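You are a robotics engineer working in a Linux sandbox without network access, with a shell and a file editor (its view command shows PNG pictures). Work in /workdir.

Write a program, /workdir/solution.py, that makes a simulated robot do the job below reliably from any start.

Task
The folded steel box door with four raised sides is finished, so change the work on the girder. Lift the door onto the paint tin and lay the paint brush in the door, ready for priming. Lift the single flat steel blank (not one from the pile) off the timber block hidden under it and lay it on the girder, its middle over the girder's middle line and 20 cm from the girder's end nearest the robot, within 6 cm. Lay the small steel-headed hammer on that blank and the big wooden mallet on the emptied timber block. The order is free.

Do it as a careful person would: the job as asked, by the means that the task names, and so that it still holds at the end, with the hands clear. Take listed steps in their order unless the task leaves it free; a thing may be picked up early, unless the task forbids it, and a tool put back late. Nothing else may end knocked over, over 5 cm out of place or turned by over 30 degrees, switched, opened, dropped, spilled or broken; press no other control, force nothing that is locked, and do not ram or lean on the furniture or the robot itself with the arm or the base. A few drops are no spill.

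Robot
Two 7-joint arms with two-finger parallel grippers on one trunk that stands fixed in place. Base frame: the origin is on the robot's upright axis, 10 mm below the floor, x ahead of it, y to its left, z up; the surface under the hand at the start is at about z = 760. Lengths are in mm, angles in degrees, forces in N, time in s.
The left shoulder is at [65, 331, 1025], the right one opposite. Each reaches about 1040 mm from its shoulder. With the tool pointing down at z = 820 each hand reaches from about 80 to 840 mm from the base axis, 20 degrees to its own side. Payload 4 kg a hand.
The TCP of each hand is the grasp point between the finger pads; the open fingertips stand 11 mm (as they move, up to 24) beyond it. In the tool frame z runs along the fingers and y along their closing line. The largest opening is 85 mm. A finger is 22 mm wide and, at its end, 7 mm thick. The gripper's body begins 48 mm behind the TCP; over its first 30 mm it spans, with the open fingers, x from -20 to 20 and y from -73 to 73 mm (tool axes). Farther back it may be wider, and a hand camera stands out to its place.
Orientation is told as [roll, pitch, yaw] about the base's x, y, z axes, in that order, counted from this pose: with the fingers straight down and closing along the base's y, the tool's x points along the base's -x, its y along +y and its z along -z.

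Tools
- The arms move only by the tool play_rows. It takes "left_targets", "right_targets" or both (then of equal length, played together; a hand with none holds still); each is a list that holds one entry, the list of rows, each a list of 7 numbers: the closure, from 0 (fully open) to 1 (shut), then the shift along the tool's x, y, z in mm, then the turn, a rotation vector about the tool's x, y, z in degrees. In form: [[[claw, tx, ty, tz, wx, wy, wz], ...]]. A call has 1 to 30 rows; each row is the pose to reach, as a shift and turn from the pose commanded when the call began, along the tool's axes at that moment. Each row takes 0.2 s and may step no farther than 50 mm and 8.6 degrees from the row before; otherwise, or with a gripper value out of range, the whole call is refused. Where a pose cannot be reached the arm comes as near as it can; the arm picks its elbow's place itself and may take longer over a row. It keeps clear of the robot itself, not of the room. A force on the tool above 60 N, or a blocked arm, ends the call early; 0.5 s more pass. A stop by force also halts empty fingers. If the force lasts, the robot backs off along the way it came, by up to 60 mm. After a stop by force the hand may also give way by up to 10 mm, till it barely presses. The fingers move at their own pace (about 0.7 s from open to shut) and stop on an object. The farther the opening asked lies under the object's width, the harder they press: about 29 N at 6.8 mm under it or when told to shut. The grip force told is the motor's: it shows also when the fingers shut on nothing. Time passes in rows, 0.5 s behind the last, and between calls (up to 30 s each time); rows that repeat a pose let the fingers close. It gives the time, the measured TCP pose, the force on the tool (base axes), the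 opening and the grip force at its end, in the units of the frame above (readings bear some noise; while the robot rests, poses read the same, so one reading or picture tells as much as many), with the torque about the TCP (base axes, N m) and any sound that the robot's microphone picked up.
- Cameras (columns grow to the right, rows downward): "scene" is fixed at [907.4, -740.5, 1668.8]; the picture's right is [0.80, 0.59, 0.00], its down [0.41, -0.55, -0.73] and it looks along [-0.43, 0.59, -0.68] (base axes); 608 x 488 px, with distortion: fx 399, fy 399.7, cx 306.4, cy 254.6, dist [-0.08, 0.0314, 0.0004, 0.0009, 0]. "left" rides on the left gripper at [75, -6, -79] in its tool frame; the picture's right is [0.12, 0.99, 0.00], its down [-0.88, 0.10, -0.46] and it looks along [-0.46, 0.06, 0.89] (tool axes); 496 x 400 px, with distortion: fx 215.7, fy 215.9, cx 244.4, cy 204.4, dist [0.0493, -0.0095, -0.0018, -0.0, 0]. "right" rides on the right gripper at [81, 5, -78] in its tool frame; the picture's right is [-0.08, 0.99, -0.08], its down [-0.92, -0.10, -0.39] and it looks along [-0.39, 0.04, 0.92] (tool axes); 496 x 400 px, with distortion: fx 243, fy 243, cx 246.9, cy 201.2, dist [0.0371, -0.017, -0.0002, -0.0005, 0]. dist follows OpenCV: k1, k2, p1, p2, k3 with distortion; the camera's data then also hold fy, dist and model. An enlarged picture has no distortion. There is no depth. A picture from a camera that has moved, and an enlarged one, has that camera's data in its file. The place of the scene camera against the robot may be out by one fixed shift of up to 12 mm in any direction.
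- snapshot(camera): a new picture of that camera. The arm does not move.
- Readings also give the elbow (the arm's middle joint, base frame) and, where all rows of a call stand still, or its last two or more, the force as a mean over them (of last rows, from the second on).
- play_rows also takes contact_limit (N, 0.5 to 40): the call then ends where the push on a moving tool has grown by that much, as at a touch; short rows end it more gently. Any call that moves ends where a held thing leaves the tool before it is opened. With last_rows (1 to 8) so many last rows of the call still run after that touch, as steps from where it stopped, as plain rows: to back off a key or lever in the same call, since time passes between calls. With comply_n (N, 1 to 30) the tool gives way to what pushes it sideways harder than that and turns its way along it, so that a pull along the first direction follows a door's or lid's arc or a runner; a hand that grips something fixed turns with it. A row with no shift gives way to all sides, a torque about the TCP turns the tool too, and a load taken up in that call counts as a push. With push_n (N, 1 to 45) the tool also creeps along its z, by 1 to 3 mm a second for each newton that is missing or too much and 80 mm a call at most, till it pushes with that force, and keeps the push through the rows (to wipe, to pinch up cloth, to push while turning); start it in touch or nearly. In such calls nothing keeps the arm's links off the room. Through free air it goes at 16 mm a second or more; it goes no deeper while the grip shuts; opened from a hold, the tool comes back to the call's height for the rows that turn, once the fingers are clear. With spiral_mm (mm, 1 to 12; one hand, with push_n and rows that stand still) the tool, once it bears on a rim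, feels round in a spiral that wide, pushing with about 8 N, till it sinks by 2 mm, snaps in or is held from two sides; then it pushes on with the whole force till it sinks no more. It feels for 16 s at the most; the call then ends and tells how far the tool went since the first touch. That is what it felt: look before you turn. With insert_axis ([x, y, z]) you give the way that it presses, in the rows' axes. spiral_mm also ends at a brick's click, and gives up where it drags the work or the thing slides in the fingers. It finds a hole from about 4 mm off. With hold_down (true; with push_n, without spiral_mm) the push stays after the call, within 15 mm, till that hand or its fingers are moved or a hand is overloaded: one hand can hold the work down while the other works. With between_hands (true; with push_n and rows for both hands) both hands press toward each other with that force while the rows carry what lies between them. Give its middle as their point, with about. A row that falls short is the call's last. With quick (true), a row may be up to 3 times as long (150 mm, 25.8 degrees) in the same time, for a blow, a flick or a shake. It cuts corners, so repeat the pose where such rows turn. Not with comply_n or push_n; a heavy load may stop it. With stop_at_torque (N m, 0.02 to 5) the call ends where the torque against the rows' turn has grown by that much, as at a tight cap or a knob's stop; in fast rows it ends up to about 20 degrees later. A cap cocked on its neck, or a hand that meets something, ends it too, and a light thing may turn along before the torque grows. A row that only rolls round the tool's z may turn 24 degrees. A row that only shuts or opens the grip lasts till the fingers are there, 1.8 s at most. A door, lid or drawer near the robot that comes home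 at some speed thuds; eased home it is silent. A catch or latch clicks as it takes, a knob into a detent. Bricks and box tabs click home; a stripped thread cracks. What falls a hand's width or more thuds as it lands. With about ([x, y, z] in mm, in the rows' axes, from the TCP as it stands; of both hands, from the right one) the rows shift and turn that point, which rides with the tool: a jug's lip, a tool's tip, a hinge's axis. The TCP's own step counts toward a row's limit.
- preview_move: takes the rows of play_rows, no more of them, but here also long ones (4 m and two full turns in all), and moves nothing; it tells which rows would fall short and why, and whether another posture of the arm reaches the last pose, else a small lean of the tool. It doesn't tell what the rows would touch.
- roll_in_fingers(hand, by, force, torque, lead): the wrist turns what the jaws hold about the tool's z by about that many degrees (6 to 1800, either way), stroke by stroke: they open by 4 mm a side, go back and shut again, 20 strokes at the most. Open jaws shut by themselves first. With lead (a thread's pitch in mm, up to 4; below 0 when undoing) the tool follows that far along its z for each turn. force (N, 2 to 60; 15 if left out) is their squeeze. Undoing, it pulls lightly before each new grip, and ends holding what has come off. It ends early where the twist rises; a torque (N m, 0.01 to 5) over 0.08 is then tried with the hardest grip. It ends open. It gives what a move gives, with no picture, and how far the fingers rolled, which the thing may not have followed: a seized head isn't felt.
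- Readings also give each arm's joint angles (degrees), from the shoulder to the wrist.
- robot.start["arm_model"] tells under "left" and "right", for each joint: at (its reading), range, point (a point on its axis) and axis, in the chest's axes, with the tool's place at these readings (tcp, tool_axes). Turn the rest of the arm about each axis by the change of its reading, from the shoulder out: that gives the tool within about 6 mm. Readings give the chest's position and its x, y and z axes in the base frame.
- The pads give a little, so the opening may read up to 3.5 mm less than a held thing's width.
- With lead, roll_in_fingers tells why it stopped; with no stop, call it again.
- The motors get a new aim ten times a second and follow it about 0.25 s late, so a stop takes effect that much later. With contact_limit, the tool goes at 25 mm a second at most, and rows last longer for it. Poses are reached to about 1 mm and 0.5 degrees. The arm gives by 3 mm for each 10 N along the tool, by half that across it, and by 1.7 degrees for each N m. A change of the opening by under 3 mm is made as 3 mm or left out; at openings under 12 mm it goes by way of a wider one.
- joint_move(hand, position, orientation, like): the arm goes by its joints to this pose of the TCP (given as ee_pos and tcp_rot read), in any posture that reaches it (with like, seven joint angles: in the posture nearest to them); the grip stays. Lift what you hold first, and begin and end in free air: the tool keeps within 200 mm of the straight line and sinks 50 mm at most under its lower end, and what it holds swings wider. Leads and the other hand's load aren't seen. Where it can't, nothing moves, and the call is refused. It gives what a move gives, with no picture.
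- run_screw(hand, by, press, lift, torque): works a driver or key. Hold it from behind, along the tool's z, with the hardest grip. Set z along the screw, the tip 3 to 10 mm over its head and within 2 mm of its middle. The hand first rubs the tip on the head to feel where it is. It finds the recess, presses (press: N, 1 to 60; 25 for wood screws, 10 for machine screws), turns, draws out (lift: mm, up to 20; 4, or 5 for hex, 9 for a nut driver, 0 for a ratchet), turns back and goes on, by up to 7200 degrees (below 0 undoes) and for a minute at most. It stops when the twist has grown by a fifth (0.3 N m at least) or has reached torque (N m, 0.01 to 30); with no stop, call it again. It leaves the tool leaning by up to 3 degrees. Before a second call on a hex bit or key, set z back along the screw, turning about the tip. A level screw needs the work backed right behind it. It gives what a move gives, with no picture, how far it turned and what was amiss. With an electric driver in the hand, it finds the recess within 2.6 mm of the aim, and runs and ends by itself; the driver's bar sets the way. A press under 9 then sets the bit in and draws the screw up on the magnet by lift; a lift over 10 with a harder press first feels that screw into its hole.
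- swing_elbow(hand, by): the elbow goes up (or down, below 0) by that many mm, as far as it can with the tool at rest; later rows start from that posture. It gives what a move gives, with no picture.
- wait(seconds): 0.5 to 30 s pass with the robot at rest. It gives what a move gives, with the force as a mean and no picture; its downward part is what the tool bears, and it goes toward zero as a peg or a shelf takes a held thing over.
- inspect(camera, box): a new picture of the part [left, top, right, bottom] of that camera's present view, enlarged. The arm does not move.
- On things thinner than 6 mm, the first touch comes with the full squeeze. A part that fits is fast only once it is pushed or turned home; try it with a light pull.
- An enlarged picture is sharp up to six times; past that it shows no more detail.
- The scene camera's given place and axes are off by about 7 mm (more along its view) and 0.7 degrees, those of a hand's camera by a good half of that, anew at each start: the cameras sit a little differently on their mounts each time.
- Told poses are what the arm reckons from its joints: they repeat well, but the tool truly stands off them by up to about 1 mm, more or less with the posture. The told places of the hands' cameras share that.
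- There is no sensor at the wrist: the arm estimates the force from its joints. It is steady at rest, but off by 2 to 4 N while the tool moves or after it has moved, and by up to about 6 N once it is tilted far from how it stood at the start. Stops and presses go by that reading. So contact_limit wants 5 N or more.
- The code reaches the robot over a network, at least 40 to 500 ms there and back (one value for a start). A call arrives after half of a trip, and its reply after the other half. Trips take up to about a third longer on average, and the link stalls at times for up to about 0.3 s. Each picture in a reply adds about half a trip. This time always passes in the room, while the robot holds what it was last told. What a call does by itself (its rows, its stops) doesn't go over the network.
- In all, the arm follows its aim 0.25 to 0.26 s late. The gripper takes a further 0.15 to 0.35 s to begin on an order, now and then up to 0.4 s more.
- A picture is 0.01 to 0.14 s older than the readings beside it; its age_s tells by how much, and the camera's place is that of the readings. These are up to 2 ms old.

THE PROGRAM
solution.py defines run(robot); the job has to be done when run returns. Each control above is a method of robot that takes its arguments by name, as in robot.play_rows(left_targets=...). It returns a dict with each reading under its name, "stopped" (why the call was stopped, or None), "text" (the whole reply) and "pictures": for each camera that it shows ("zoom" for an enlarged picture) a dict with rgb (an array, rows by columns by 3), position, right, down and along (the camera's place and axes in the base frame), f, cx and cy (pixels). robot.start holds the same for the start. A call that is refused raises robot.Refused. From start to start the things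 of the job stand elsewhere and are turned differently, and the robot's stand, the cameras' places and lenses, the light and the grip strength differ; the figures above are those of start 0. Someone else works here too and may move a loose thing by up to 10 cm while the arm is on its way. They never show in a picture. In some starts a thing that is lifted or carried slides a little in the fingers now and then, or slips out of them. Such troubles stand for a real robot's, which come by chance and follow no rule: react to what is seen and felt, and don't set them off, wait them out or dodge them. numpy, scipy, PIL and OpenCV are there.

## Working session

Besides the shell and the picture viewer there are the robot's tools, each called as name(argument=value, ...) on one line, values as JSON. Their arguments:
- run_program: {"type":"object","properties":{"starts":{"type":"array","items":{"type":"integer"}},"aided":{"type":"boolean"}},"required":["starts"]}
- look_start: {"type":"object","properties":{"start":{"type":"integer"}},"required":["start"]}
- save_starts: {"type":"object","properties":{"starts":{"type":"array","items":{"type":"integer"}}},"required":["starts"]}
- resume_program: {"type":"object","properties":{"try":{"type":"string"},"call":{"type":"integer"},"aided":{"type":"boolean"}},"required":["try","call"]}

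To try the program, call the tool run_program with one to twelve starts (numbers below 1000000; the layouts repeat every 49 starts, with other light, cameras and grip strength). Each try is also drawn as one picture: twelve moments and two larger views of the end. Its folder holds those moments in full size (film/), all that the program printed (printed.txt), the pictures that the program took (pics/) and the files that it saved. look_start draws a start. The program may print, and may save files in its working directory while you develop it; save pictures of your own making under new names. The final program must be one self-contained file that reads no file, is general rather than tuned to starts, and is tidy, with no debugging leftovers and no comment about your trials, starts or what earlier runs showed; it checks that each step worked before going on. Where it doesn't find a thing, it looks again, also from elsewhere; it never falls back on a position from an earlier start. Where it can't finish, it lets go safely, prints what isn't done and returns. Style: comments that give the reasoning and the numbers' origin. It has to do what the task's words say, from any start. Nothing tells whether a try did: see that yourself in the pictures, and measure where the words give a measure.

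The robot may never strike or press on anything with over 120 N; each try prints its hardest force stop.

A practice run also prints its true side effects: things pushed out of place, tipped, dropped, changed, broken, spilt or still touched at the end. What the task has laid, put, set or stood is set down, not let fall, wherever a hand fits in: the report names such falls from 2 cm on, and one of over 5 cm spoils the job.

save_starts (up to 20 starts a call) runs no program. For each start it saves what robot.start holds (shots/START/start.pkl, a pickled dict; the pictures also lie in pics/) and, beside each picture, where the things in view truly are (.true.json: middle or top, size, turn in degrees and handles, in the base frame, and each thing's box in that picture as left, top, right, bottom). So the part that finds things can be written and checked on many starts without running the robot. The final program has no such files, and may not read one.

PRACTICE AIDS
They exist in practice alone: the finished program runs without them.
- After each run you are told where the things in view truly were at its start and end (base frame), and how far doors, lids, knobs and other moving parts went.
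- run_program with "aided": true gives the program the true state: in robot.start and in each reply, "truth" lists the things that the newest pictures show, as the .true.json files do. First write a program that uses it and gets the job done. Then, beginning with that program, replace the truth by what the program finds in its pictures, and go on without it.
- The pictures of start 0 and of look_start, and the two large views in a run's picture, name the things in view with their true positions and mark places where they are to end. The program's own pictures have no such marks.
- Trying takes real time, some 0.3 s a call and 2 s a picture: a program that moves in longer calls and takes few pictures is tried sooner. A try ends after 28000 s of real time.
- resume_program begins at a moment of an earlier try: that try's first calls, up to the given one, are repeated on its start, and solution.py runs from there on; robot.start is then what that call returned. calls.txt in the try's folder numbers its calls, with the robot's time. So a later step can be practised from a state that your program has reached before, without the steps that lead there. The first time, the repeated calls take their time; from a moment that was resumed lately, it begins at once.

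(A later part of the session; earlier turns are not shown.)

```bash
cd /workdir && cat src/p1_base.py
```

```text
"""Change the work on the girder: door onto the paint tin, brush into the door, blank onto the
girder, hammer onto the blank, mallet onto the timber block.

Door and blank weigh about 10 N each and can only be taken by a rim, 14 cm or more from their
middle. That lever prises a single gripper open, so both are carried with two hands. The tools are
carried with one. Everything is found by matching outlines in the hand cameras' pictures, every
grip is chosen by checking reach and clearance along the whole way, and every step ends with a look.

Units: mm, degrees, N. Poses are 4 x 4 matrices in the base frame. A thing's own frame lies under its
middle, on the surface that bears it, with x along its length (toward the head of a tool).
"""
import itertools
from collections import namedtuple

import cv2
import numpy as np
from scipy.optimize import least_squares
from scipy.spatial.transform import Rotation

HANDS = ("left", "right")
SIDE = {"left": 1, "right": -1}
X, Y, Z = np.eye(3)

# ---------------------------------------------------------------- the things, as measured
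DOOR = (169.0, 138.5)          # half length and half width of the door's floor
RIM = 46.0                     # height of its sides
FLAP = 58.0                    # a side with its hem, still flat on the blank
CHAMFER = 27.0                 # cut off each outer corner of such a flap
GIRDER_WIDTH = 133.0
BLOCK = (115.0, 60.0)          # half length and half width of the timber block
TRESTLE = 177.0                # girder and block are equally high
TIN_RADIUS, TIN_HEIGHT = 75.0, 158.0
BLANK_FROM_END = 200.0         # asked for by the task, within 60 mm

# Tools. half_widths: (x, half width, height of that outline) from tail to head. grip: where the
# fingers take it, as near the centre of mass as the head allows. balls: (x, y, z, radius) covering it.
Tool = namedtuple("Tool", "half_widths grip mass_at balls")
TOOLS = {
    "brush": Tool(
        half_widths=[(-110, 4, 9), (-104, 11, 9), (-90, 15, 9), (-70, 14, 9), (-35, 11, 9), (-22, 12, 9),
                     (-5, 20, 10), (15, 24, 12), (53, 25, 12), (110, 25, 10)],
        grip=-32, mass_at=10,
        balls=[(x, 0, 9, 16) for x in (-95, -65, -35)] + [(x, y, 9, 15) for x in (5, 35, 65, 97) for y in (-12, 12)]),
    "hammer": Tool(
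        half_widths=[(-137, 10, 11), (-125, 12.5, 11), (-40, 13, 11), (40, 12, 12), (100, 9, 12), (112, 9, 13),
                     (113, 41, 13), (136, 41, 13)],
        grip=82, mass_at=88,
        balls=[(x, 0, 12, 14) for x in range(-125, 126, 25)] + [(124, y, 13, 15) for y in (-30, 30)]),
    "mallet": Tool(
        half_widths=[(-178, 6, 16), (-168, 13, 16), (-140, 14.5, 18), (0, 13, 30), (87, 11, 38), (88, 70, 42),
                     (130, 74, 42), (172, 70, 42), (173, 11, 45), (182, 11, 45)],
        grip=64, mass_at=100,
        balls=[(x, 0, 30 + 0.088 * x, 16) for x in range(-165, 80, 30)] + [(130, y, 42, 46) for y in (-40, 0, 40)]),
}


def blank_outline():
    """The cross-shaped outline of the flat blank, as a closed polygon."""
    a, b = DOOR
    corner = [(a + FLAP, b - CHAMFER), (a + FLAP - CHAMFER, b), (a, b), (a, b + FLAP - CHAMFER), (a - CHAMFER, b + FLAP)]
    half = corner + [(-x, y) for x, y in corner[::-1]]
    return np.array(half + [(-x, -y) for x, y in half])


class Setback(Exception):
    """A step did not go as planned; the message says what was seen or felt."""


# ---------------------------------------------------------------- poses
def shift(x=0.0, y=0.0, z=0.0):
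    """Pure translations; the arguments may be arrays."""
    offset = np.stack(np.broadcast_arrays(x, y, z), -1)
    T = np.tile(np.eye(4), offset.shape[:-1] + (1, 1))
    T[..., :3, 3] = offset
    return T


def spin(axis, degrees):
    """Pure rotations about a unit axis; the angle may be an array."""
    angle = np.radians(np.asarray(degrees, float))[..., None, None]
    K = np.zeros((4, 4))
    K[:3, :3] = np.cross(np.eye(3), axis)
    return np.eye(4) + np.sin(angle) * K + (1 - np.cos(angle)) * (K @ K)


def lying(x, y, z, yaw):
    return shift(x, y, z) @ spin(Z, yaw)


def yaw_of(T):
    return np.degrees(np.arctan2(T[..., 1, 0], T[..., 0, 0]))


def wrapped(degrees):
    return (degrees + 180) % 360 - 180


def carried(T, points):
    """Points (n, 3) given in the frames T (..., 4, 4), as (..., n, 3) in the base frame."""
    return np.asarray(points, float) @ np.swapaxes(T[..., :3, :3], -1, -2) + T[..., None, :3, 3]


def seen_from(T, other):
    return np.linalg.inv(T) @ other


def between(A, B, share):
    """The pose that lies this share of the straight way from A to B."""
    turn = Rotation.from_matrix(A[:3, :3].T @ B[:3, :3]).as_rotvec()
    T = shift(*(A[:3, 3] + share * (B[:3, 3] - A[:3, 3])))
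    T[:3, :3] = A[:3, :3] @ Rotation.from_rotvec(share * turn).as_matrix()
    return T


def distance(A, B):
    """How far apart two poses are, as (mm, degrees)."""
    turn = Rotation.from_matrix(A[:3, :3].T @ B[:3, :3]).magnitude()
    return np.linalg.norm(A[:3, 3] - B[:3, 3]), np.degrees(turn)


DOWN = np.diag([-1.0, 1.0, -1.0, 1.0])     # the tool at roll = pitch = yaw = 0


def pointing(yaw, lean, roll=0):
    """The tool pointing down, its tip swung toward the heading `yaw` by `lean`.

    Without roll it closes across that heading, with its camera ahead: the middle of the last joint's range."""
    return spin(Z, yaw) @ spin(Y, -np.asarray(lean)) @ DOWN @ spin(Z, 180.0 + np.asarray(roll))


def combinations(*choices):
    """Every combination of the given values, as one array for each argument."""
    return [grid.ravel() for grid in np.meshgrid(*choices, indexing="ij")]


def inside(polygon, points):
    """Signed distance of points (..., 2) from a polygon's outline, positive within."""
    a, edge = polygon, np.roll(polygon, -1, 0) - polygon
    to = points[..., None, :] - a
    along = np.clip((to * edge).sum(-1) / (edge * edge).sum(-1), 0, 1)
    gap = np.linalg.norm(to - along[..., None] * edge, axis=-1).min(-1)
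    straddles = (to[..., 1] < 0) != (to[..., 1] < edge[:, 1])
    ahead = (to[..., 0] * edge[:, 1] - to[..., 1] * edge[:, 0]) * edge[:, 1] < 0
    return np.where((straddles & ahead).sum(-1) % 2, gap, -gap)


# ---------------------------------------------------------------- obstacles
# An upright prism: a rectangle of half sizes `half` about the origin of `frame`, grown by `radius`,
# between the heights `low` and `high` of that frame.
Solid = namedtuple("Solid", "frame half radius low high")

# The robot's mast and the two arm bases, each with 20 mm to spare since the arm halts short of them.
OWN_BODY = [Solid(shift(), (0, 0), 50, 0, 1800)] + [Solid(shift(60, y), (0, 0), 70, 0, 1090) for y in (330, -330)]


def solids_of(name, T):
    """The prisms that cover a thing at the pose T."""
    a, b = DOOR
    if name == "door":
        return ([Solid(T @ shift(0, s * b), (a, 1), 0, 0, RIM) for s in (1, -1)]
                + [Solid(T @ shift(s * a), (1, b), 0, 0, RIM) for s in (1, -1)])
    if name == "door floor":
        return [Solid(T, DOOR, 0, 0, 1)]
    if name == "blank":
        return [Solid(T, (a + FLAP - 12, b - 12), 12, 0, 1), Solid(T, (a - 12, b + FLAP - 12), 12, 0, 1)]
    if name == "girder":      # its frame lies under its near end
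        return [Solid(T @ shift(800), (800, GIRDER_WIDTH / 2), 0, 0, TRESTLE)]
    if name == "block":
        return [Solid(T, BLOCK, 0, 0, TRESTLE)]
    if name == "tin":         # 6 mm more for its bail
        return [Solid(T, (0, 0), TIN_RADIUS + 6, 0, TIN_HEIGHT)]
    if name == "mallet":
        return [Solid(T @ shift(130), (42, 72), 0, 0, 84), Solid(T @ shift(-45), (120, 0), 14, 0, 48)]
    if name == "hammer":
        return [Solid(T @ shift(124), (0, 30), 13, 0, 26), Solid(T, (125, 0), 13, 0, 25)]
    return [Solid(T, (95, 10), 15, 0, 17)]


def clearance(points, radii, solids):
    """Least gap between balls at points (..., n, 3) and the solids, as (...)."""
    least = np.full(points.shape[:-2], 999.0)
    for solid in solids:
        local = (points - solid.frame[:3, 3]) @ solid.frame[:3, :3]
        dx, dy = np.abs(local[..., 0]) - solid.half[0], np.abs(local[..., 1]) - solid.half[1]
        side = np.hypot(np.maximum(dx, 0), np.maximum(dy, 0)) + np.minimum(np.maximum(dx, dy), 0) - solid.radius
        over = np.maximum(local[..., 2] - solid.high, solid.low - local[..., 2])
        gap = np.hypot(np.maximum(side, 0), np.maximum(over, 0)) + np.minimum(np.maximum(side, over), 0)
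        least = np.minimum(least, (gap - radii).min(-1))
    return least


def hand_balls(opening):
    """(x, y, z, radius) in the tool frame: first the two finger tips, then links, body, camera and wrist."""
    g = opening / 2
    pairs = [(0, g + 5, 11, 12), (0, g + 9, -10, 14), (0, 0.55 * g + 24, -32, 20), (0, 0.24 * g + 43, -60, 22),
             (62, 25, -160, 26)]
    middle = [(0, 0, -70, 24), (0, 0, -105, 41), (-36, 0, -111, 25), (84, 0, -102, 28), (55, 0, -118, 18),
              (0, 0, -150, 46), (0, 0, -200, 46), (0, 0, -250, 46), (0, 0, -310, 56)]
    return np.array([(x, s * y, z, r) for x, y, z, r in pairs for s in (1, -1)] + middle, float)


def balls_clearance(T, balls, solids):
    balls = np.asarray(balls, float)
    return clearance(carried(T, balls[:, :3]), balls[:, 3], solids)


# ---------------------------------------------------------------- the arms' reach
# Link lengths from robot.start["arm_model"]. Its 12 mm side offsets are left out: these postures only
# rank the choices and seed joint_move, and the robot's own preview has the last word.
UPPER_ARM, FOREARM, WRIST_TO_TCP = 420.8, 314.4, 309.5
SHOULDER = {"left": np.array([60.0, 330.0, 1025.0]), "right": np.array([60.0, -330.0, 1025.0])}
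JOINT_SIGNS = {"left": np.array([-1, 1, 1, 1, 1, 1, 1]), "right": np.array([1, 1, -1, 1, -1, 1, -1])}
JOINT_RANGES = np.array([175, 126, 175, 145, 175, 117, 175])
FOLDED, STRETCHED = 245.0, 735.0           # shoulder to wrist, with the elbow at its two stops


def arm_posture(hand, T, swivel):
    """Joint angles for the tool poses T, the elbow swung out of the upright by `swivel`.

    Also gives wrist and elbow, from the shoulder. Joint 6 is taken positive."""
    wrist = T[..., :3, 3] - WRIST_TO_TCP * T[..., :3, 2] - SHOULDER[hand]
    span = np.linalg.norm(wrist, axis=-1, keepdims=True)
    toward = wrist / span
    foot = np.clip((span ** 2 + UPPER_ARM ** 2 - FOREARM ** 2) / (2 * span), -UPPER_ARM + 1, UPPER_ARM - 1)
    up = Z - toward * toward[..., 2:]
    up /= np.linalg.norm(up, axis=-1, keepdims=True)
    out = np.cos(np.radians(swivel)) * up + np.sin(np.radians(swivel)) * np.cross(toward, up)
    elbow = foot * toward + np.sqrt(UPPER_ARM ** 2 - foot ** 2) * out

    def bearing(v):
        flat = np.hypot(v[..., 0], v[..., 1])
        return np.degrees(np.arctan2(v[..., 1], v[..., 0])), np.degrees(np.arctan2(flat, v[..., 2]))

    q1, q2 = bearing(elbow)
    leans_back = (elbow[..., :2] * wrist[..., :2]).sum(-1) < 0
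    q1, q2 = wrapped(q1 + 180 * leans_back), np.where(leans_back, -q2, q2)
    upper = (spin(Z, q1) @ spin(Y, q2))[..., :3, :3]
    q3, q4 = bearing(((wrist - elbow)[..., None, :] @ upper)[..., 0, :])
    fore = upper @ (spin(Z, q3) @ spin(Y, q4))[..., :3, :3]
    rest = np.swapaxes(fore, -1, -2) @ T[..., :3, :3] * [-1, -1, 1]
    q5, q6 = bearing(rest[..., :, 2])
    q7 = np.degrees(np.arctan2(rest[..., 2, 1], -rest[..., 2, 0]))
    return np.stack([q1, q2, q3, q4, q5, q6, q7], -1) * JOINT_SIGNS[hand], wrist, elbow


def both_wrists(joints):
    """These joint angles, and those that give the same pose with the wrist bent the other way."""
    return np.array([joints, wrapped(joints * [1, 1, 1, 1, 1, -1, 1] + [0, 0, 0, 0, 180, 0, 180])])


def arm_room(hand, ways, swivels=(0, -30, 30)):
    """How much room the arm has left along each way (n, steps, 4, 4), and the posture to begin it in.

    Room is in mm of reach or of gap to the robot's own body; a degree of a joint's range counts as 3 mm."""
    best, posture = np.full(len(ways), -np.inf), np.zeros((len(ways), 7))
    own = balls_clearance(ways, hand_balls(40)[8:], OWN_BODY).min(-1)
    others = [body for body in OWN_BODY if body.frame[1, 3] * SIDE[hand] <= 0]
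    for swivel in swivels:
        q, wrist, elbow = arm_posture(hand, ways, swivel)
        span = np.linalg.norm(wrist, axis=-1)
        links = SHOULDER[hand] + np.stack([0.6 * elbow, elbow, (elbow + wrist) / 2], -2)
        room = np.min([STRETCHED - span, span - FOLDED, 3 * (117 - q[..., 5]), clearance(links, 50, others)], (0, 2))
        room = np.minimum(room, own)
        for q_way in np.unwrap(both_wrists(q), period=360, axis=2):
            turning = 3 * (175 - np.abs(q_way[..., [0, 4, 6]]).max((1, 2)))
            # An upright elbow is preferred, and a wrist whose rolling joints stay far from their stops.
            total = np.minimum(room, turning) - 0.1 * abs(swivel) + 0.01 * turning
            better = total > best
            best[better], posture[better] = total[better], q_way[better, 0]
    return best, posture


def gap_room(ways, balls, solids):
    """The least gap to the solids along each way, on the scale of arm_room. The things' places are known to a few
    mm, so a mm of gap is worth two of reach; the balls stand about 3 mm proud of what they cover."""
    return 6 + 2 * balls_clearance(ways, balls, solids).min(-1)


def unease(room):
    """The cost of having only this much room: negligible from 50 mm on, steep below 10."""
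    return 60 * np.exp(-np.maximum(room, -150) / 14)
```

```bash
cd /workdir && cat src/p2_plan.py
```

```text
# ---------------------------------------------------------------- planning the carries
# One hand's share of a carry. grip: the tool's pose in the thing's frame. approach: poses from free air
# into the grip. retreat: the way out again, in the thing's frame. posture: joint angles to begin in.
Hold = namedtuple("Hold", "grip approach retreat posture")
# way: the thing's poses from where it lies to where it is set down. goal: where it is to end.
Carry = namedtuple("Carry", "cost room holds way goal")

SHEET_OPENING = 34.0       # fingers apart round a sheet: 15 mm a side for errors of sight
SHEET_LIFT = 45.0          # clears girder, block and tin even with a droop of 5 degrees
TOOL_OPENING = 70.0        # 22 mm a side round a handle
FINGER_TIP, FINGER_HALF_WIDTH = 24.0, 11.0


def obstacles(things, *without):
    """The solids of all known things but those named."""
    names = [name for name in things if name not in without]
    floor = solids_of("door floor", things["door"]) if "door" in names and "door floor" not in without else []
    return floor + [solid for name in names for solid in solids_of(name, things[name])]


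def level_way(start, goal, lift, bulge=0.0, steps=4):
    """Up by `lift`, across while turning (bowed away from the robot by `bulge`) and down onto the goal."""
    share = np.linspace(0, 1, steps + 1)
    place = start[:3, 3] + share[:, None] * (goal[:3, 3] - start[:3, 3])
    yaw = yaw_of(start) + share * wrapped(yaw_of(goal) - yaw_of(start))
    height = max(start[2, 3], goal[2, 3]) + lift
    across = lying(place[:, 0] + bulge * np.sin(np.pi * share), place[:, 1], height, yaw)
    return np.concatenate([start[None], across, goal[None]])


def tip_below_tcp(lean):
    lean = np.radians(np.abs(lean))
    return FINGER_TIP * np.cos(lean) + FINGER_HALF_WIDTH * np.sin(lean)


def door_grips(hand):
    """Pinches from above on this hand's long side of the door, and their places along that side.

    Leaning the tool lengthens the arm's reach. The hand's body then comes down toward the rim behind the
    fingers, so a leaning pinch sits higher, and beyond 45 degrees only where the body is past the door's end."""
    along, lean, roll = combinations(np.arange(-135, 136, 15.0), (-15, 0, 15, 25, 35, 45, 55), (0, 180))
    height = np.maximum(5 + tip_below_tcp(lean), np.interp(lean, (35, 45), (30, 36)))
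    to_end = DOOR[0] + along
    over_end_rim = height - RIM + (to_end * np.cos(np.radians(lean)) - 20) / np.sin(np.radians(np.maximum(lean, 1)))
    usable = (over_end_rim > 4) & ((roll == 0) | (lean <= 25)) & ((lean <= 45) | (to_end <= 65))
    grips = shift(along, SIDE[hand] * (DOOR[1] - 0.5), height) @ pointing(0, lean, roll)
    return grips[usable], along[usable], lean[usable]


def plan_door(door, goal, things):
    """Two pinches that bring the door from where it lies to the goal.

    The left arm cannot reach every place of the tin. Then the door is set down on the tin short of the goal,
    toward the left shoulder, and the right hand draws it the rest of the way."""
    toward_left = (SHOULDER["left"] - goal[:3, 3]) * [1, 1, 0]
    toward_left /= np.linalg.norm(toward_left)
    solids = obstacles(things, "door")
    best = None
    for short in (0, 25, 50, 75, 100, 125, 150):
        way = level_way(door, shift(*(short * toward_left)) @ goal, SHEET_LIFT)
        rated = {}
        for hand in HANDS:
            grips, along, lean = door_grips(hand)
            # In and out along the fingers, a little back toward the robot so that the reach does not grow.
            above = shift(-45, 0, 25) @ grips @ shift(z=-75)
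            clear = grips @ shift(z=-75)
            end = goal if hand == "right" else way[-1]
            poses = [door @ above, door @ clear, *(T @ grips for T in way), end @ grips, end @ clear]
            poses = np.stack(poses, 1)
            room, posture = arm_room(hand, poses)
            room = np.minimum(room, gap_room(poses, hand_balls(SHEET_OPENING), solids))
            rated[hand] = unease(room) + 0.12 * np.abs(lean), room, along, grips, poses, posture
        # The weight hangs best on the line between the hands; 40 mm off it asks 5 N of each grip.
        off_line = np.abs(rated["left"][2][:, None] + rated["right"][2]) / 2
        cost = rated["left"][0][:, None] + rated["right"][0] + 0.006 * off_line ** 2 + 0.5 * short
        picks = dict(zip(HANDS, np.unravel_index(cost.argmin(), cost.shape)))
        if best is None or cost.min() < best.cost:
            holds = {}
            for hand, i in picks.items():
                grips, poses, posture = rated[hand][3:]
                holds[hand] = Hold(grips[i], [*poses[i, :3]], [grips[i] @ shift(z=-75)], posture[i])
            best = Carry(cost.min(), min(rated[hand][1][i] for hand, i in picks.items()), holds, way, goal)
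        if best.cost < 0.5 * (short + 25):
            break
    return best


def blank_grips(hand):
    """Level grips on this hand's side of the blank, each with a pose clear of the sheet and one above that."""
    s, outline = SIDE[hand], blank_outline()
    x, y, heading = combinations(np.r_[-170:-90:10, -90:151:30], np.arange(115, 190, 10.0), np.arange(-20, 101, 10.0))
    # The fingers close along the upright, and the camera is on the side away from the sheet.
    grips = shift(x, s * y, 0.5) @ spin(Z, -s * heading) @ spin(Y, 90) @ spin(Z, 90 * s)
    pad = [(u, 0, w) for u in (-11, 11) for w in (-10, 22)]
    fingers = [(u, 0, w) for u in (-20, 20) for w in (-40, -20)] + pad
    corners = np.array([(-46, -200), (-55, -130), (-55, -92), (-38, -78), (-20, -76), (-20, -48), (20, -48),
                        (20, -76), (105, -76), (105, -125)], float)
    body = [(u, 0, w) for a, b in zip(corners, corners[1:]) for u, w in np.linspace(a, b, 4)]

    def depth(T, points):
        return inside(outline, carried(T, points)[..., :2])

    grips = grips[(depth(grips, pad).min(-1) > 1) & (depth(grips, body).max(-1) < -8)]
    pairs = []
    for bearing in (-35, 0, 35, 70):        # out along the fingers, or askew
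        step = -(spin(Z, -s * bearing) @ grips)[:, :3, 2]
        way_out = shift(*np.moveaxis(step[:, None] * np.arange(10, 131, 10.0)[:, None], -1, 0)) @ grips[:, None]
        free = depth(way_out, fingers).max(-1) < -13
        first = free.argmax(-1)
        grazes = np.logical_or.accumulate(depth(way_out, body).max(-1) > -7, 1)
        rows = np.arange(len(grips))
        pairs.append(np.stack([grips, way_out[rows, first]], 1)[free.any(-1) & ~grazes[rows, first]])
    pairs = np.concatenate(pairs)
    return np.concatenate([pairs, shift(z=90) @ pairs[:, 1:]], 1)


class BlankPlanner:
    """Plans the blank's carry. Girder, block and door leave little room for level hands, so they mostly take the
    two near corners. What does not depend on the door is worked out once, so that many places of the door can be
    weighed against the room they leave."""

    # (lift, bulge). A level hand reaches 69 mm below its fingers and has to pass over block, girder and door. A
    # higher or more bowed way keeps the wrists from coming too near their shoulders.
    WAYS = ((100, 0), (130, 0), (130, 60), (130, 120), (200, 120), (200, 180))

    def __init__(self, things):
        self.start = things["blank"]
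        self.solids = obstacles(things, "blank", "door")
        self.balls = hand_balls(SHEET_OPENING)
        # Of the 60 mm allowed, up to 33 are spent on room for the hands; the rest is kept for errors.
        dx, dy, yaw = combinations((-28, -14, 0, 14, 28), (-16, 0, 16), np.arange(-30, 41, 7.5))
        self.goals = things["girder"] @ lying(BLANK_FROM_END + dx, dy, TRESTLE, yaw)
        self.goal_cost = 0.012 * dx ** 2 + 0.03 * dy ** 2 + 0.15 * np.abs(yaw)
        if "mallet" in things:      # a hand still has to come down past the blank onto its handle
            handle = seen_from(self.goals, things["mallet"] @ shift(TOOLS["mallet"].grip))[:, :2, 3]
            self.goal_cost += unease(-inside(blank_outline(), handle) - 45)
        self.grips, self.lever, self.room = {}, {}, {}
        for hand in HANDS:
            grips = blank_grips(hand)
            at_start = self.room_at(hand, self.start, grips, (0, -30, 30))
            keep = np.argsort(-at_start)[:max(60, (at_start > 12).sum())]
            grips, rooms = grips[keep], []
            for goal in self.goals:
                halfway = [level_way(self.start, goal, *way, 2)[2] @ grips[:, :1, :, :] for way in self.WAYS[::5]]
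                between_ends = np.max([arm_room(hand, poses, (0,))[0] for poses in halfway], 0)
                rooms.append(np.min([at_start[keep], between_ends, self.room_at(hand, goal, grips, (0,))], 0))
            self.grips[hand], self.room[hand] = grips, np.array(rooms)
            # A hand 20 mm nearer the middle takes about 1 N off what each grip holds against the sheet's lever.
            self.lever[hand] = 0.1 * np.maximum(-grips[:, 0, 0, 3], 0)

    def room_at(self, hand, blank, grips, swivels):
        """The room of each grip, its way out and its way up."""
        poses = blank @ grips
        return np.minimum(gap_room(poses, self.balls, self.solids), arm_room(hand, poses, swivels)[0])

    def estimate(self, door):
        """For each goal: the cost that does not depend on the grips, and the least cost of each grip."""
        solids, outline = [Solid(door, DOOR, 0, 0, RIM)], blank_outline()
        rim = [(*p, 0, 0) for a, b in zip(outline, np.roll(outline, -1, 0)) for p in np.linspace(a, b, 6)[:-1]]
        beside_door = [gap_room(goal @ self.grips["right"][:, :2], self.balls, solids) for goal in self.goals]
        room = dict(self.room, right=np.minimum(self.room["right"], beside_door))
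        fixed = self.goal_cost + unease(gap_room(self.goals[:, None], rim, solids))
        return fixed, {hand: unease(room[hand]) + self.lever[hand] for hand in HANDS}

    def least_cost(self, door):
        fixed, cost = self.estimate(door)
        return (fixed + cost["left"].min(1) + cost["right"].min(1)).min()

    def plan(self, door):
        """The best carry with the door at this pose."""
        fixed, cost = self.estimate(door)
        at_least = fixed + cost["left"].min(1) + cost["right"].min(1)
        solids = self.solids + [Solid(door, DOOR, 0, 0, RIM)]
        best = None
        for g, (lift, bulge) in itertools.product(np.argsort(at_least)[:40], self.WAYS):
            detour = 0.04 * (lift - 100 + bulge)
            if best is not None and at_least[g] + detour > best.cost:
                continue
            way = level_way(self.start, self.goals[g], lift, bulge, 6)
            total, least, holds = fixed[g] + detour, np.inf, {}
            for hand in HANDS:
                few = np.argsort(cost[hand][g])[:30]
                grip, out, up = np.moveaxis(self.grips[hand][few], 1, 0)
                hover = shift(z=60) @ up
                poses = np.stack([way[0] @ hover, way[0] @ up, way[0] @ out, *(T @ grip for T in way),
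                                  way[-1] @ out, way[-1] @ up, way[-1] @ hover], 1)
                room, posture = arm_room(hand, poses)
                room = np.minimum(room, gap_room(poses, self.balls, solids))
                price = unease(room) + self.lever[hand][few]
                i = price.argmin()
                total, least = total + price[i], min(least, room[i])
                holds[hand] = Hold(grip[i], [*poses[i, [0, 2, 3]]], [out[i], hover[i]], posture[i])
            if best is None or total < best.cost:
                best = Carry(total, least, holds, way, self.goals[g])
        return best


def door_goals(things):
    """Poses of the door on the tin, and what each costs. Its turn is free. It is set off the tin's middle, away
    from the girder, only for room, and by no more than half the lid's radius."""
    tin, along = things["tin"], yaw_of(things["girder"])
    yaw, off = combinations(np.arange(-48, 25, 8.0), (0, 18, 36))
    goals = lying(*tin[:3, 3], along) @ lying(0, -off, TIN_HEIGHT, yaw)
    return goals, 0.1 * np.abs(yaw) + 0.035 * off ** 2


def choose_door_carry(things):
    """The door's carry that is easiest together with the blank's carry after it."""
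    planner = BlankPlanner(things) if "blank" in things else None
    goals, costs = door_goals(things)
    best, best_cost = None, np.inf
    floor = planner.least_cost(shift(z=-1000)) if planner else 0
    for i in np.argsort(costs):
        if costs[i] + floor > best_cost:
            break
        total = costs[i] + (planner.least_cost(goals[i]) if planner else 0)
        if total < best_cost:
            carry = plan_door(things["door"], goals[i], things)
            if total + carry.cost < best_cost:
                best, best_cost = carry, total + carry.cost
    return best
```

```bash
cd /workdir && cat src/p2b_tools.py src/p3a_views.py
```

```text
CARRY_HEIGHT = 275.0       # over the table: 50 mm above the door's rim on the girder


def tool_grips(name):
    """Grips across the handle, leaning along it, with the camera on either side; and what each costs."""
    tool, thick = TOOLS[name], name == "mallet"
    # Only the mallet's handle lies high enough for a hand that leans sideways, and only its head is in the way.
    lean, sideways, farther, roll = combinations(np.arange(-45, 46, 11.25), (0, -14, 14) if thick else (0,),
                                                 (0, 20) if thick else (0,), (0, 180))
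    handle = np.interp(tool.grip, *np.array(tool.half_widths)[:, [0, 2]].T)
    height = np.maximum(handle + 3, 2.5 + tip_below_tcp(lean))
    # The pads cross the handle below the TCP, so a leaning hand stands back by as much.
    back = np.minimum(height - handle, 15) * np.tan(np.radians(lean))
    grips = shift(tool.grip - back - farther, 0, height) @ spin(X, sideways) @ pointing(0, lean, roll)
    # The finger tips go down to 2.5 mm over the surface; the rest of the hand has to keep well off it.
    balls = hand_balls(TOOL_OPENING)
    usable = balls_clearance(grips, balls[4:], [Solid(shift(), (400, 400), 0, -50, 0)]) > 8
    if thick:
        usable &= balls_clearance(grips, balls, solids_of(name, shift())[:1]) > 0
    return grips[usable], (0.1 * np.abs(lean) + 0.5 * np.abs(sideways) + farther)[usable]


def plan_tool(name, things, goals, goal_cost):
    """The best one-handed carry of a tool to one of the goals. One that reaches under a sheet is first drawn out."""
    start, tool = things[name], TOOLS[name]
    solids = obstacles(things, name)
    high = things["girder"][2, 3] + CARRY_HEIGHT
    balls = hand_balls(TOOL_OPENING)

    def raised(T, height):
        T = T.copy()
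        T[..., 2, 3] = np.maximum(T[..., 2, 3], height)
        return T

    def column(T):
        """Poses from T up to the carrying height, along a new axis."""
        return np.stack([raised(T, height) for height in np.linspace(T[..., 2, 3].min(), high, 8)], -3)

    def hand_room(hand, poses):
        return np.minimum(arm_room(hand, poses, (0,))[0], gap_room(poses, balls, solids))

    def way_out(T, grip):
        """The empty hand's way: out along the fingers, then straight up."""
        clear = T @ grip @ shift(z=-55)
        return np.concatenate([(T @ grip)[..., None, :, :], column(clear)], -3)

    draws = np.array([0, 40, -40, 80, -80, 130, -130, 180, -180, 240, -240])
    drawn = start @ shift(draws, 0, 10)
    lifts = np.concatenate([start @ shift(draws[:, None] * [0.33, 0.67], 0, 10), column(drawn)], 1)
    lift_room = gap_room(lifts, tool.balls, solids + OWN_BODY)
    # A tool that starts close beside something can do no better than not to come closer.
    lift_room = np.where(lift_room >= gap_room(lifts[0, :1], tool.balls, solids) - 1, np.maximum(lift_room, 25), lift_room)

    options = []
    for hand in HANDS:
        for grip, grip_cost in zip(*tool_grips(name)):
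            pick = np.minimum(hand_room(hand, way_out(start, grip)[None]), np.minimum(lift_room, hand_room(hand, lifts @ grip)))
            pick_cost = unease(pick) + 0.05 * np.abs(draws) + grip_cost
            d = pick_cost.argmin()
            place = arm_room(hand, np.stack([goals @ grip, raised(goals, high) @ grip], 1), (0,))[0]
            place_cost = unease(place) + goal_cost
            options += [(pick_cost[d] + place_cost[g], hand, grip, grip_cost, d, g) for g in np.argsort(place_cost)[:12]]

    best = None
    for at_least, hand, grip, grip_cost, d, g in sorted(options, key=lambda option: option[0])[:120]:
        if best is not None and at_least > best.cost:
            break
        # Across with the hand on a straight line, while the tool turns about it one way round or the other.
        a, b = lifts[d, -1] @ shift(tool.grip), raised(goals[g], high) @ shift(tool.grip)
        short_turn = wrapped(yaw_of(b) - yaw_of(a))
        for turn in (short_turn, short_turn - 360 * np.sign(short_turn)):
            share = np.linspace(0, 1, 13)[1:]
            x, y = (a[:2, 3] + share[:, None] * (b[:2, 3] - a[:2, 3])).T
            across = lying(x, y, high, yaw_of(a) + share * turn) @ shift(-tool.grip)
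            approach, retreat = way_out(start, grip)[::-1], way_out(goals[g], grip)
            way = np.concatenate([start[None], start[None] @ shift(z=10), drawn[d, None], lifts[d, -1:], across, goals[g, None]])
            poses = np.concatenate([approach, lifts[d] @ grip, across @ grip, retreat])
            reach, posture = arm_room(hand, poses[None])
            # What the tool is laid on is no obstacle, so the last of the way is judged 20 mm higher.
            poses[-len(retreat):, 2, 3] += 20
            room = min(reach[0], gap_room(poses, balls, solids), lift_room[d], gap_room(across, tool.balls, solids + OWN_BODY))
            cost = 2 * unease(room) + goal_cost[g] + 0.05 * abs(draws[d]) + grip_cost + 0.015 * abs(turn)
            if best is None or cost < best.cost:
                hold = Hold(grip, [*approach[[0, -2, -1]]], [*seen_from(goals[g], retreat[[1, -1]])], posture[0])
                best = Carry(cost, room, {hand: hold}, way, goals[g])
    return best


def tool_outline(name):
    """The tool's outline as a polygon of (x, y, height)."""
    side = np.array(TOOLS[name].half_widths, float)
    return np.concatenate([side, side[::-1] * [1, -1, 1]])


def margin_within(name, poses, polygon):
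    """How far the tool's outline keeps inside the polygon, for poses in the polygon's frame."""
    return inside(polygon, carried(poses, tool_outline(name))[..., :2]).min(-1)


def rectangle(half):
    return np.array([(1, 1), (-1, 1), (-1, -1), (1, -1)]) * np.array(half)


def brush_goals(things):
    """Flat on the door's floor, clear of its sides. The hand comes down over the tin, so as not to tip the door."""
    x, y, yaw = combinations((-40, 0, 40), (-40, 0, 40), np.arange(0, 360, 15.0))
    poses = lying(x, y, 1, yaw)
    goals = things["door"] @ poses
    on_tin = things["door"][2, 3] < things["girder"][2, 3] + (TRESTLE + TIN_HEIGHT) / 2
    middle = things["tin" if on_tin else "door"][:2, 3]
    off = np.linalg.norm((goals @ shift(TOOLS["brush"].grip))[:, :2, 3] - middle, axis=-1)
    fits = margin_within("brush", poses, rectangle(DOOR)) > 25
    return goals[fits], (0.001 * (x ** 2 + y ** 2) + 0.02 * np.maximum(off - 50, 0) ** 2)[fits]


def hammer_goals(things):
    """Wholly on the blank, with its weight over the girder so that the sheet cannot tip."""
    x, y, yaw = combinations(np.arange(170, 320, 30.0) - 120, (-25, 0, 25), np.arange(0, 360, 15.0))
    goals = things["girder"] @ lying(x, y, TRESTLE + 1, yaw) @ shift(-TOOLS["hammer"].mass_at)
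    poses = seen_from(things["blank"], goals)
    fits = margin_within("hammer", poses, blank_outline()) > 20
    return goals[fits], (0.001 * (poses[:, :2, 3] ** 2).sum(-1) + 0.004 * y ** 2)[fits]


def mallet_goals(things):
    """Along the block, the head 60 mm from its middle: weight and handle both bear on it. The handle then dips
    4 degrees more than on the table, to meet the block's far edge."""
    end, askew = combinations((0, 180), (-8, 0, 8))
    head = things["block"] @ spin(Z, end) @ lying(60, 0, TRESTLE + 42, askew)
    return head @ spin(Y, -4) @ shift(-130, 0, -42), 0.3 * np.abs(askew)


TOOL_GOALS = {"brush": brush_goals, "hammer": hammer_goals, "mallet": mallet_goals}


def parking_goals(name, edge, *arrangements):
    """Free places on the table between the arms, out from under the sheets in each of these arrangements.

    `edge` tells how near to the robot the table is known to reach, along the girder from its end."""
    girder, tool = arrangements[0]["girder"], TOOLS[name]
    x, y, yaw = combinations(edge + np.arange(0, 241, 30.0), np.arange(-450, 451, 30.0), np.arange(0, 360, 30.0))
    poses = lying(x, y, 0, yaw) @ shift(-tool.grip)
    goals = girder @ poses[carried(poses, tool_outline(name) * [1, 0, 1])[..., 0].min(-1) > edge - 1]
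    shadows = [solid._replace(low=-300) for things in arrangements for solid in obstacles(things, name)]
    room = np.minimum(gap_room(goals[:, None], tool.balls, shadows), balls_clearance(goals, [(tool.grip, 0, 30, 60)], shadows))
    # Best midway between the arms; the mallet goes on to the left, so it may stay on that side.
    aside = (goals @ shift(tool.grip))[:, 1, 3] - (200 if name == "mallet" else 0)
    cost = 2 * unease(room - 10) + 0.0002 * aside ** 2
    best = np.argsort(cost)[:60]
    return goals[best], cost[best]


# ---------------------------------------------------------------- where to look from
NOMINAL_TABLE = 750.0      # the task gives about 760, and the robot's stand differs by 10 mm either way
# The hand cameras sit 78 mm beside the fingers and 79 behind the TCP. The fingers fill the lower third of the
# picture; the middle of the rest lies 12 degrees from the tool's z, toward the fingers.
CAMERA = np.array([78.0, 0.0, -79.0])
SIGHT = np.array([-np.sin(np.radians(12)), 0, np.cos(np.radians(12))])


def looking(target, span, yaw, lean, roll):
    """The tool pose whose camera has the target `span` mm away, amid the free part of its picture."""
    back = -np.asarray(span, float)[..., None] * SIGHT - CAMERA
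    return shift(*target) @ pointing(yaw, lean, roll) @ shift(*np.moveaxis(back, -1, 0))


# Views that together cover all that the arms can reach, as (target with its height over the table, span, yaw,
# lean, roll). Each hand sees the bare table from several sides, which calibrates its camera.
SURVEY = {
    "right": [((420, -60, 0), 520, 40, 20, -90), ((720, 0, 200), 440, 28, 38, 0), ((720, -430, 100), 500, -10, 35, 0),
              ((560, -300, 0), 540, 0, 25, 90), ((420, -400, 0), 520, -10, 12, 0)],
    "left": [((420, 100, 0), 520, -35, 20, -90), ((720, 130, 200), 450, -18, 38, 0), ((620, 470, 177), 470, 12, 35, 0),
             ((480, 380, 0), 580, 0, 28, 90), ((400, 380, 0), 540, 10, 12, 0)],
}


def fresh_view(target, table, solids, earlier, poses_now):
    """The hand and pose that see the target best, from another side than the earlier cameras did."""
    span, yaw, lean = combinations((380, 450, 520), np.arange(-120, 121, 20.0), (-10, 0, 12, 24, 36, 48))
    poses = looking(target, span, yaw, lean, 0)
    poses, span = (values[poses[:, 2, 3] >= table + TRAVEL_HEIGHT] for values in (poses, span))
    rays = (carried(poses, [CAMERA])[:, 0] - target) / span[:, None]
    hidden = clearance(target + rays[:, None] * np.arange(70, 350, 15.0)[:, None], 10, solids) < 0
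    cost = 100 * hidden + 0.03 * span + 0.3 * np.degrees(np.arccos(np.minimum(rays[:, 2], 1)))
    for position in earlier:
        apart = np.degrees(np.arccos(np.clip(rays @ (position - target) / np.linalg.norm(position - target), -1, 1)))
        cost += 2 * np.maximum(28 - apart, 0)
    choices = []
    for hand in HANDS:
        way = np.linalg.norm(poses[:, :3, 3] - poses_now[hand][:3, 3], axis=-1)
        turn = np.linalg.norm(poses[:, :3, :3] - poses_now[hand][:3, :3], axis=(1, 2))
        total = cost + unease(arm_room(hand, poses[:, None], (0,))[0]) + 0.02 * way + 3 * turn
        choices.append((total.min(), hand, poses[total.argmin()]))
    return min(choices, key=lambda choice: choice[0])[1:]
```

```bash
cd /workdir && cat src/p4_arms.py src/p5_job.py
```

```text
# ---------------------------------------------------------------- moving
ABOVE_ALL = 295.0          # over the table; the highest thing is the mallet on the block, at 261
TRAVEL_HEIGHT = 380.0      # of the TCP; a level hand reaches 73 mm lower
TOUCH = 9.0                # N; the force reading wanders by up to 4 N while the tool moves


def eased(poses, step, reach):
    """Shares of each leg of a way, about `step` mm a row at most, starting and ending gently.

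    A turn counts as the way of a point `reach` mm from the axis. Gives (leg, share) for each row."""
    lengths = [max(mm, reach * np.radians(degrees), 1e-3) for mm, degrees in poses]
    ends = np.r_[0, np.cumsum(lengths)]
    rows = int(np.ceil(ends[-1] / step))
    speed = np.minimum(1, np.minimum(np.arange(1, rows + 3), np.arange(rows + 2, 0, -1)) / 3)
    gone = ends[-1] * np.cumsum(speed) / speed.sum()
    legs = np.minimum(np.searchsorted(ends, gone) - 1, len(lengths) - 1)
    return [(leg, (at - ends[leg]) / lengths[leg]) for leg, at in zip(legs, gone)]


class Arms:
    """Moves the hands along absolute poses, on top of the robot's relative rows."""

    def __init__(self, robot):
        self.robot = robot
        self.readings = robot.start
        self.closure = {hand: 1 - min(self.width(hand) / 85, 1) for hand in HANDS}

    def pose(self, hand):
        T = shift(*self.readings[f"{hand}_ee_pos"])
        T[:3, :3] = Rotation.from_euler("xyz", self.readings[f"{hand}_tcp_rot"], degrees=True).as_matrix()
        return T @ DOWN

    def width(self, hand):
        return self.readings[f"{hand}_grip_width"]

    def call(self, control, **arguments):
        try:
            self.readings = getattr(self.robot, control)(**arguments)
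        except self.robot.Refused as refusal:
            raise Setback(f"{control} was refused: {refusal}") from None
        return self.readings["stopped"]

    def play(self, rows, **options):
        """Play one pose a row for each hand; gives why it stopped early, or None.

        Rows count from the commanded pose, which a stop or a load moves off. Counting them from the measured
        pose brings the hand back to where it is wanted."""
        count = len(next(iter(rows.values())))
        for first in range(0, count, 30):
            targets = {}
            for hand, poses in rows.items():
                steps = seen_from(self.pose(hand), np.array(poses[first:first + 30]))
                turns = Rotation.from_matrix(steps[:, :3, :3]).as_rotvec(degrees=True)
                targets[f"{hand}_targets"] = [np.c_[np.full(len(steps), self.closure[hand]), steps[:, :3, 3], turns].tolist()]
            stopped = self.call("play_rows", **targets, **options)
            if stopped:
                return stopped
        return None

    def follow(self, ways, step=40, **options):
        """Move the hands together through their poses; gives why they stopped early, or None."""
        ways = {hand: [self.pose(hand), *way] for hand, way in ways.items()}
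        legs = np.max([[distance(a, b) for a, b in zip(way, way[1:])] for way in ways.values()], 0)
        rows = eased(legs, step, 320)       # 40 mm are then 7.2 degrees, of the 8.6 that a row may turn
        return self.play({hand: [between(way[leg], way[leg + 1], share) for leg, share in rows]
                          for hand, way in ways.items()}, **options)

    def move(self, ways, step=40, **options):
        """Like follow, but it has to get there."""
        stopped = self.follow(ways, step, **options)
        self.expect({hand: way[-1] for hand, way in ways.items()}, stopped)

    def creep(self, ways):
        """Move close by things: slowly, and ending at the first touch."""
        self.move(ways, 15, contact_limit=TOUCH)

    def expect(self, poses, stopped):
        if stopped:
            raise Setback(f"the move was stopped: {stopped}")
        for hand, pose in poses.items():
            mm, degrees = distance(self.pose(hand), pose)
            if mm > 10 or degrees > 5:
                raise Setback(f"the {hand} hand fell short by {mm:.0f} mm and {degrees:.0f} degrees")

    def bear(self, way, grips, step, **options):
        """Take a held thing through its poses, so that the hands keep their places on it."""
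        rows = eased([distance(a, b) for a, b in zip(way, way[1:])], step, 320)
        poses = [between(way[leg], way[leg + 1], share) for leg, share in rows]
        return self.play({hand: [T @ grip for T in poses] for hand, grip in grips.items()}, **options)

    def set_opening(self, hands, opening):
        for hand in hands:
            self.closure[hand] = 1 - opening / 85
        self.play({hand: [self.pose(hand)] * 2 for hand in hands})

    def chain(self, hand, joints):
        """The tool's poses, and the elbow's places, for rows of joint angles."""
        model = self.robot.start["arm_model"][hand]
        T = shift(*self.robot.start["chest position"])
        for i, (at, point, axis) in enumerate(zip(model["at"], np.array(model["point"]), np.array(model["axis"]))):
            T = T @ shift(*point) @ spin(axis / np.linalg.norm(axis), joints[:, i] - at) @ shift(*-point)
            if i == 3:
                elbow = carried(T, [point])[:, 0]
        tool = shift(*model["tcp"])
        tool[:3, :3] = Rotation.from_matrix(np.transpose(model["tool_axes"])).as_matrix()
        return T @ tool, elbow

    def joint_way(self, hand, goal, floor):
        """Closely spaced joint angles up to the goal, such that hand and elbow stay over the floor and off the mast.

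        Where the straight way would dip, the arm first rears up: upper arm upright, forearm rising."""
        now, best = np.array(self.readings[f"{hand}_joint angles"]), None
        for rearing in (0, 0.35, 0.7, 1):
            stations = np.array([now, now + (goal - now) * 0.1, goal - (goal - now) * 0.1, goal])
            stations[1:3, [1, 3]] += rearing * (np.array([10, 65]) - stations[1:3, [1, 3]])
            way = np.concatenate([np.linspace(a, b, int(np.abs(b - a).max() / 3) + 2) for a, b in zip(stations, stations[1:])])
            poses, elbow = self.chain(hand, way)
            below = [Solid(shift(), (2000, 2000), 0, 0, floor)]
            gap = min(balls_clearance(poses, hand_balls(85), below + OWN_BODY[:1]).min(), elbow[:, 2].min() - 70 - floor)
            if best is None or gap > best[0] + 1:
                best = gap, way, poses
            if gap >= 0:
                break
        return best[1:]

    def travel(self, hand, pose, table, posture=None):
        """Go over all things to a pose in free air, ending with the wrist turned as in the given posture.

        A long joint_move may take any way round, with the elbow low. So it is given short hops along a checked way."""
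        start, end = (aloft(hand, T, table + TRAVEL_HEIGHT) for T in (self.pose(hand), pose))
        if distance(start, self.pose(hand))[0] > 25:
            self.move({hand: [start]})
        if posture is None:
            posture = arm_posture(hand, end, 0)[0]
        postures = np.concatenate([both_wrists(arm_posture(hand, end, swivel)[0]) for swivel in (0, -30, 30)])
        goal = postures[np.abs(postures - posture).sum(-1).argmin()]
        way, poses = self.joint_way(hand, np.clip(goal, -JOINT_RANGES + 3, JOINT_RANGES - 3), table + ABOVE_ALL)
        poses[-1], at = end, 0
        while at < len(way) - 1:
            # Hops do not end with the wrist straight, where a pose says nothing about its joints.
            ends = [i for i in range(at + 1, len(way)) if abs(way[i, 5]) > 15 or i == len(way) - 1]
            at = max(itertools.takewhile(lambda i: nearly_straight(poses[at:i + 1]), ends), default=at + 1)
            orientation = Rotation.from_matrix((poses[at] @ DOWN)[:3, :3]).as_euler("xyz", degrees=True)
            stopped = self.call("joint_move", hand=hand, position=poses[at, :3, 3].tolist(),
                                orientation=orientation.tolist(), like=way[at].tolist())
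            dbg(self, 'hop', hand, way[at])
            self.expect({hand: poses[at]}, stopped)
        if distance(end, pose)[0] > 1:
            self.move({hand: [pose]})

    def rest(self, hand, table):
        """Out of the other arm's way, high on its own side."""
        pose = shift(330, 520 * SIDE[hand], table + 400) @ pointing(0, 0)
        if distance(self.pose(hand), pose)[0] > 20:
            self.travel(hand, pose, table)


def nearly_straight(poses):
    """Whether joint_move can take this way as it is: it allows 200 mm off the straight line and 50 mm of sinking."""
    places = poses[:, :3, 3]
    off = np.linalg.norm(places - np.linspace(places[0], places[-1], len(places)), axis=-1)
    return off.max() < 110 and places[:, 2].min() > min(places[0, 2], places[-1, 2]) - 20


def aloft(hand, T, height):
    """The pose raised to this height, and moved toward or from the shoulder as far as keeps it well in reach."""
    T = shift(z=max(height - T[2, 3], 0)) @ T
    wrist = T[:3, 3] - WRIST_TO_TCP * T[:3, 2] - SHOULDER[hand]
    out = np.hypot(*wrist[:2])
    nearest, farthest = (np.sqrt(max(span ** 2 - wrist[2] ** 2, 0)) for span in (FOLDED + 30, STRETCHED - 25))
    return shift(*(wrist[:2] / out * (np.clip(out, nearest, farthest) - out))) @ T


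# ---------------------------------------------------------------- the job
ORDER = ("door", "blank", "brush", "hammer", "mallet")
WORDS = {"door": "the door on the tin", "blank": "the blank on the girder", "brush": "the brush in the door",
         "hammer": "the hammer on the blank", "mallet": "the mallet on the block"}
NEEDS = {"door": None, "blank": "door", "brush": "door", "hammer": "blank", "mallet": "blank"}
EASY = 18.0                # room that is worth no detour to improve on
# Openings that show a good grip. Empty fingers read 0; the pads give by up to 3.5 mm.
HELD = {"door": (0.5, 7), "blank": (0.5, 7), "brush": (15, 36), "hammer": (13, 30), "mallet": (17, 33)}
WEIGHT_ON_HAND = {"door": 5, "blank": 5, "brush": 1, "hammer": 3, "mallet": 8}     # N


class Job:
    def __init__(self, robot):
        self.arms = Arms(robot)
        self.eyes = Eyes(self.arms)
        self.things = self.eyes.things

    @property
    def table(self):
        return self.eyes.table

    def begin(self):
        self.eyes.survey()
        # The table's edge runs square to the girder, and each tool has its weight over the table.
        self.edge = min(seen_from(self.things["girder"], self.things[name] @ shift(tool.mass_at))[0, 3]
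                        for name, tool in TOOLS.items())

    def holding(self, name, hand):
        return HELD[name][0] <= self.arms.width(hand) <= HELD[name][1]

    def take(self, name, holds, opening):
        """Bring the hands into their grips and shut them. On any trouble they come out the way they went in."""
        arms = self.arms
        for hand in HANDS:
            if hand not in holds:
                arms.rest(hand, self.table)
        for hand, hold in holds.items():
            arms.travel(hand, hold.approach[0], self.table, hold.posture)
            dbg(arms, 'hover', hand, hold.posture)
        arms.set_opening(holds, opening)
        passed = 0
        try:
            for passed in (0, 1):
                if not (name == "blank" and passed) and not self.eyes.confirm(name, holds):
                    raise Setback(f"the {name} is no longer where it was seen")
                arms.creep({hand: [hold.approach[passed + 1]] for hand, hold in holds.items()})
            dbg(arms, 'in', *holds)
            arms.set_opening(holds, 0)
            dbg(arms, 'shut', *holds)
            if not all(self.holding(name, hand) for hand in holds):
                raise Setback(f"the fingers did not shut on the {name}")
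        except Setback:
            arms.set_opening(holds, opening)
            arms.follow({hand: hold.approach[passed::-1] for hand, hold in holds.items()}, 10)
            raise

    def carry(self, name, carry):
        arms, holds, way = self.arms, carry.holds, carry.way
        opening = TOOL_OPENING if name in TOOLS else SHEET_OPENING
        print(name, 'room %.0f' % carry.room, *holds)
        self.take(name, holds, opening)
        grips = {hand: seen_from(way[0], arms.pose(hand)) for hand in holds}
        top = int(np.argmax(way[:, 2, 3] > way[:, 2, 3].max() - 1))
        for leg, step in ((way[:top + 1], 10), (way[top:-1], 25), ([way[-2], shift(z=35) @ way[-1]], 15)):
            if name == 'door' and step == 25: self.eyes.snap('held door', 'right')
            if name != 'blank' and step == 15: self.eyes.snap('over ' + name, list(holds)[-1])
            stopped = arms.bear(leg, grips, step)
            dbg(arms, 'leg', *holds)
            arms.expect({hand: leg[-1] @ grip for hand, grip in grips.items()}, stopped)
        stopped = arms.bear([shift(z=35) @ way[-1], shift(z=-12) @ way[-1]], grips, 1.7, contact_limit=7 + WEIGHT_ON_HAND[name])
        dbg(arms, 'down %s %s' % (str(stopped)[:20], [round((arms.pose(h) - way[-1] @ grips[h])[2, 3], 1) for h in holds]), *holds)
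        if distance(way[-1], carry.goal)[0] > 1:
            arms.set_opening(["left"], opening)
            arms.creep({"left": [way[-1] @ holds["left"].retreat[0]]})
            arms.bear([way[-1], carry.goal], {"right": grips["right"]}, 5)
            dbg(arms, 'slid', 'right')
            holds = {"right": holds["right"]}
        arms.set_opening(holds, opening)
        arms.creep({hand: [carry.goal @ hold.retreat[0]] for hand, hold in holds.items()})
        if len(next(iter(holds.values())).retreat) > 1:
            arms.move({hand: [carry.goal @ T for T in hold.retreat[1:]] for hand, hold in holds.items()}, 20)
        self.things[name] = carry.goal
        self.eyes.find(name)
        print(name, 'off goal', seen_from(carry.goal, self.things[name])[:3, 3].round(), round(yaw_of(seen_from(carry.goal, self.things[name]))))

    def plan(self, name, things):
        if name == "door":
            return choose_door_carry(things)
        if name == "blank":
            return BlankPlanner(things).plan(things["door"])
        return plan_tool(name, things, *TOOL_GOALS[name](things))

    def park_in_time(self, name, after):
        """Move the tool to a free place now, if it would be hard to take once the things lie as in `after`."""
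        later = self.plan(name, after)
        if later.room < EASY:
            now = plan_tool(name, self.things, *parking_goals(name, self.edge, self.things, after))
            then = self.plan(name, dict(after, **{name: now.goal}))
            print('park?', name, '%.0f %.0f %.0f' % (later.room, now.room, then.room))
            if min(now.room, then.room) > later.room + 5:
                self.carry(name, now)
                return True
        return False

    def do(self, name):
        carry = self.plan(name, self.things)
        if name == "door":
            after = dict(self.things, door=carry.goal, blank=self.things["girder"] @ shift(BLANK_FROM_END, 0, TRESTLE))
            if min(self.plan(tool, after).room for tool in ("brush", "hammer")) < EASY:
                self.do("brush")
                after["brush"] = carry.goal @ seen_from(self.things["door"], self.things["brush"])
                self.park_in_time("hammer", after)
                self.early = True
            rider = seen_from(self.things["door"], self.things["brush"])
        if name == "blank" and self.park_in_time("mallet", dict(self.things, blank=carry.goal)):
            carry = self.plan(name, self.things)
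        self.carry(name, carry)
        if name == "door" and self.early:
            self.things["brush"] = self.things["door"] @ rider


def run(robot):
    job = Job(robot)
    job.early = False
    job.begin()
    for name in ORDER:
        if name == 'brush' and job.early: continue
        try:
            for attempt in range(2):
                try:
                    job.do(name); break
                except Setback as setback:
                    if not ('no longer' in str(setback) or 'did not shut' in str(setback)) or attempt: raise
                    print(name, setback); job.eyes.find(name)
        except Setback as setback:
            print(name, 'SETBACK', setback)
            dbg(job.arms, 'end', *HANDS)
            return
    for hand in HANDS:
        job.arms.rest(hand, job.table)
```

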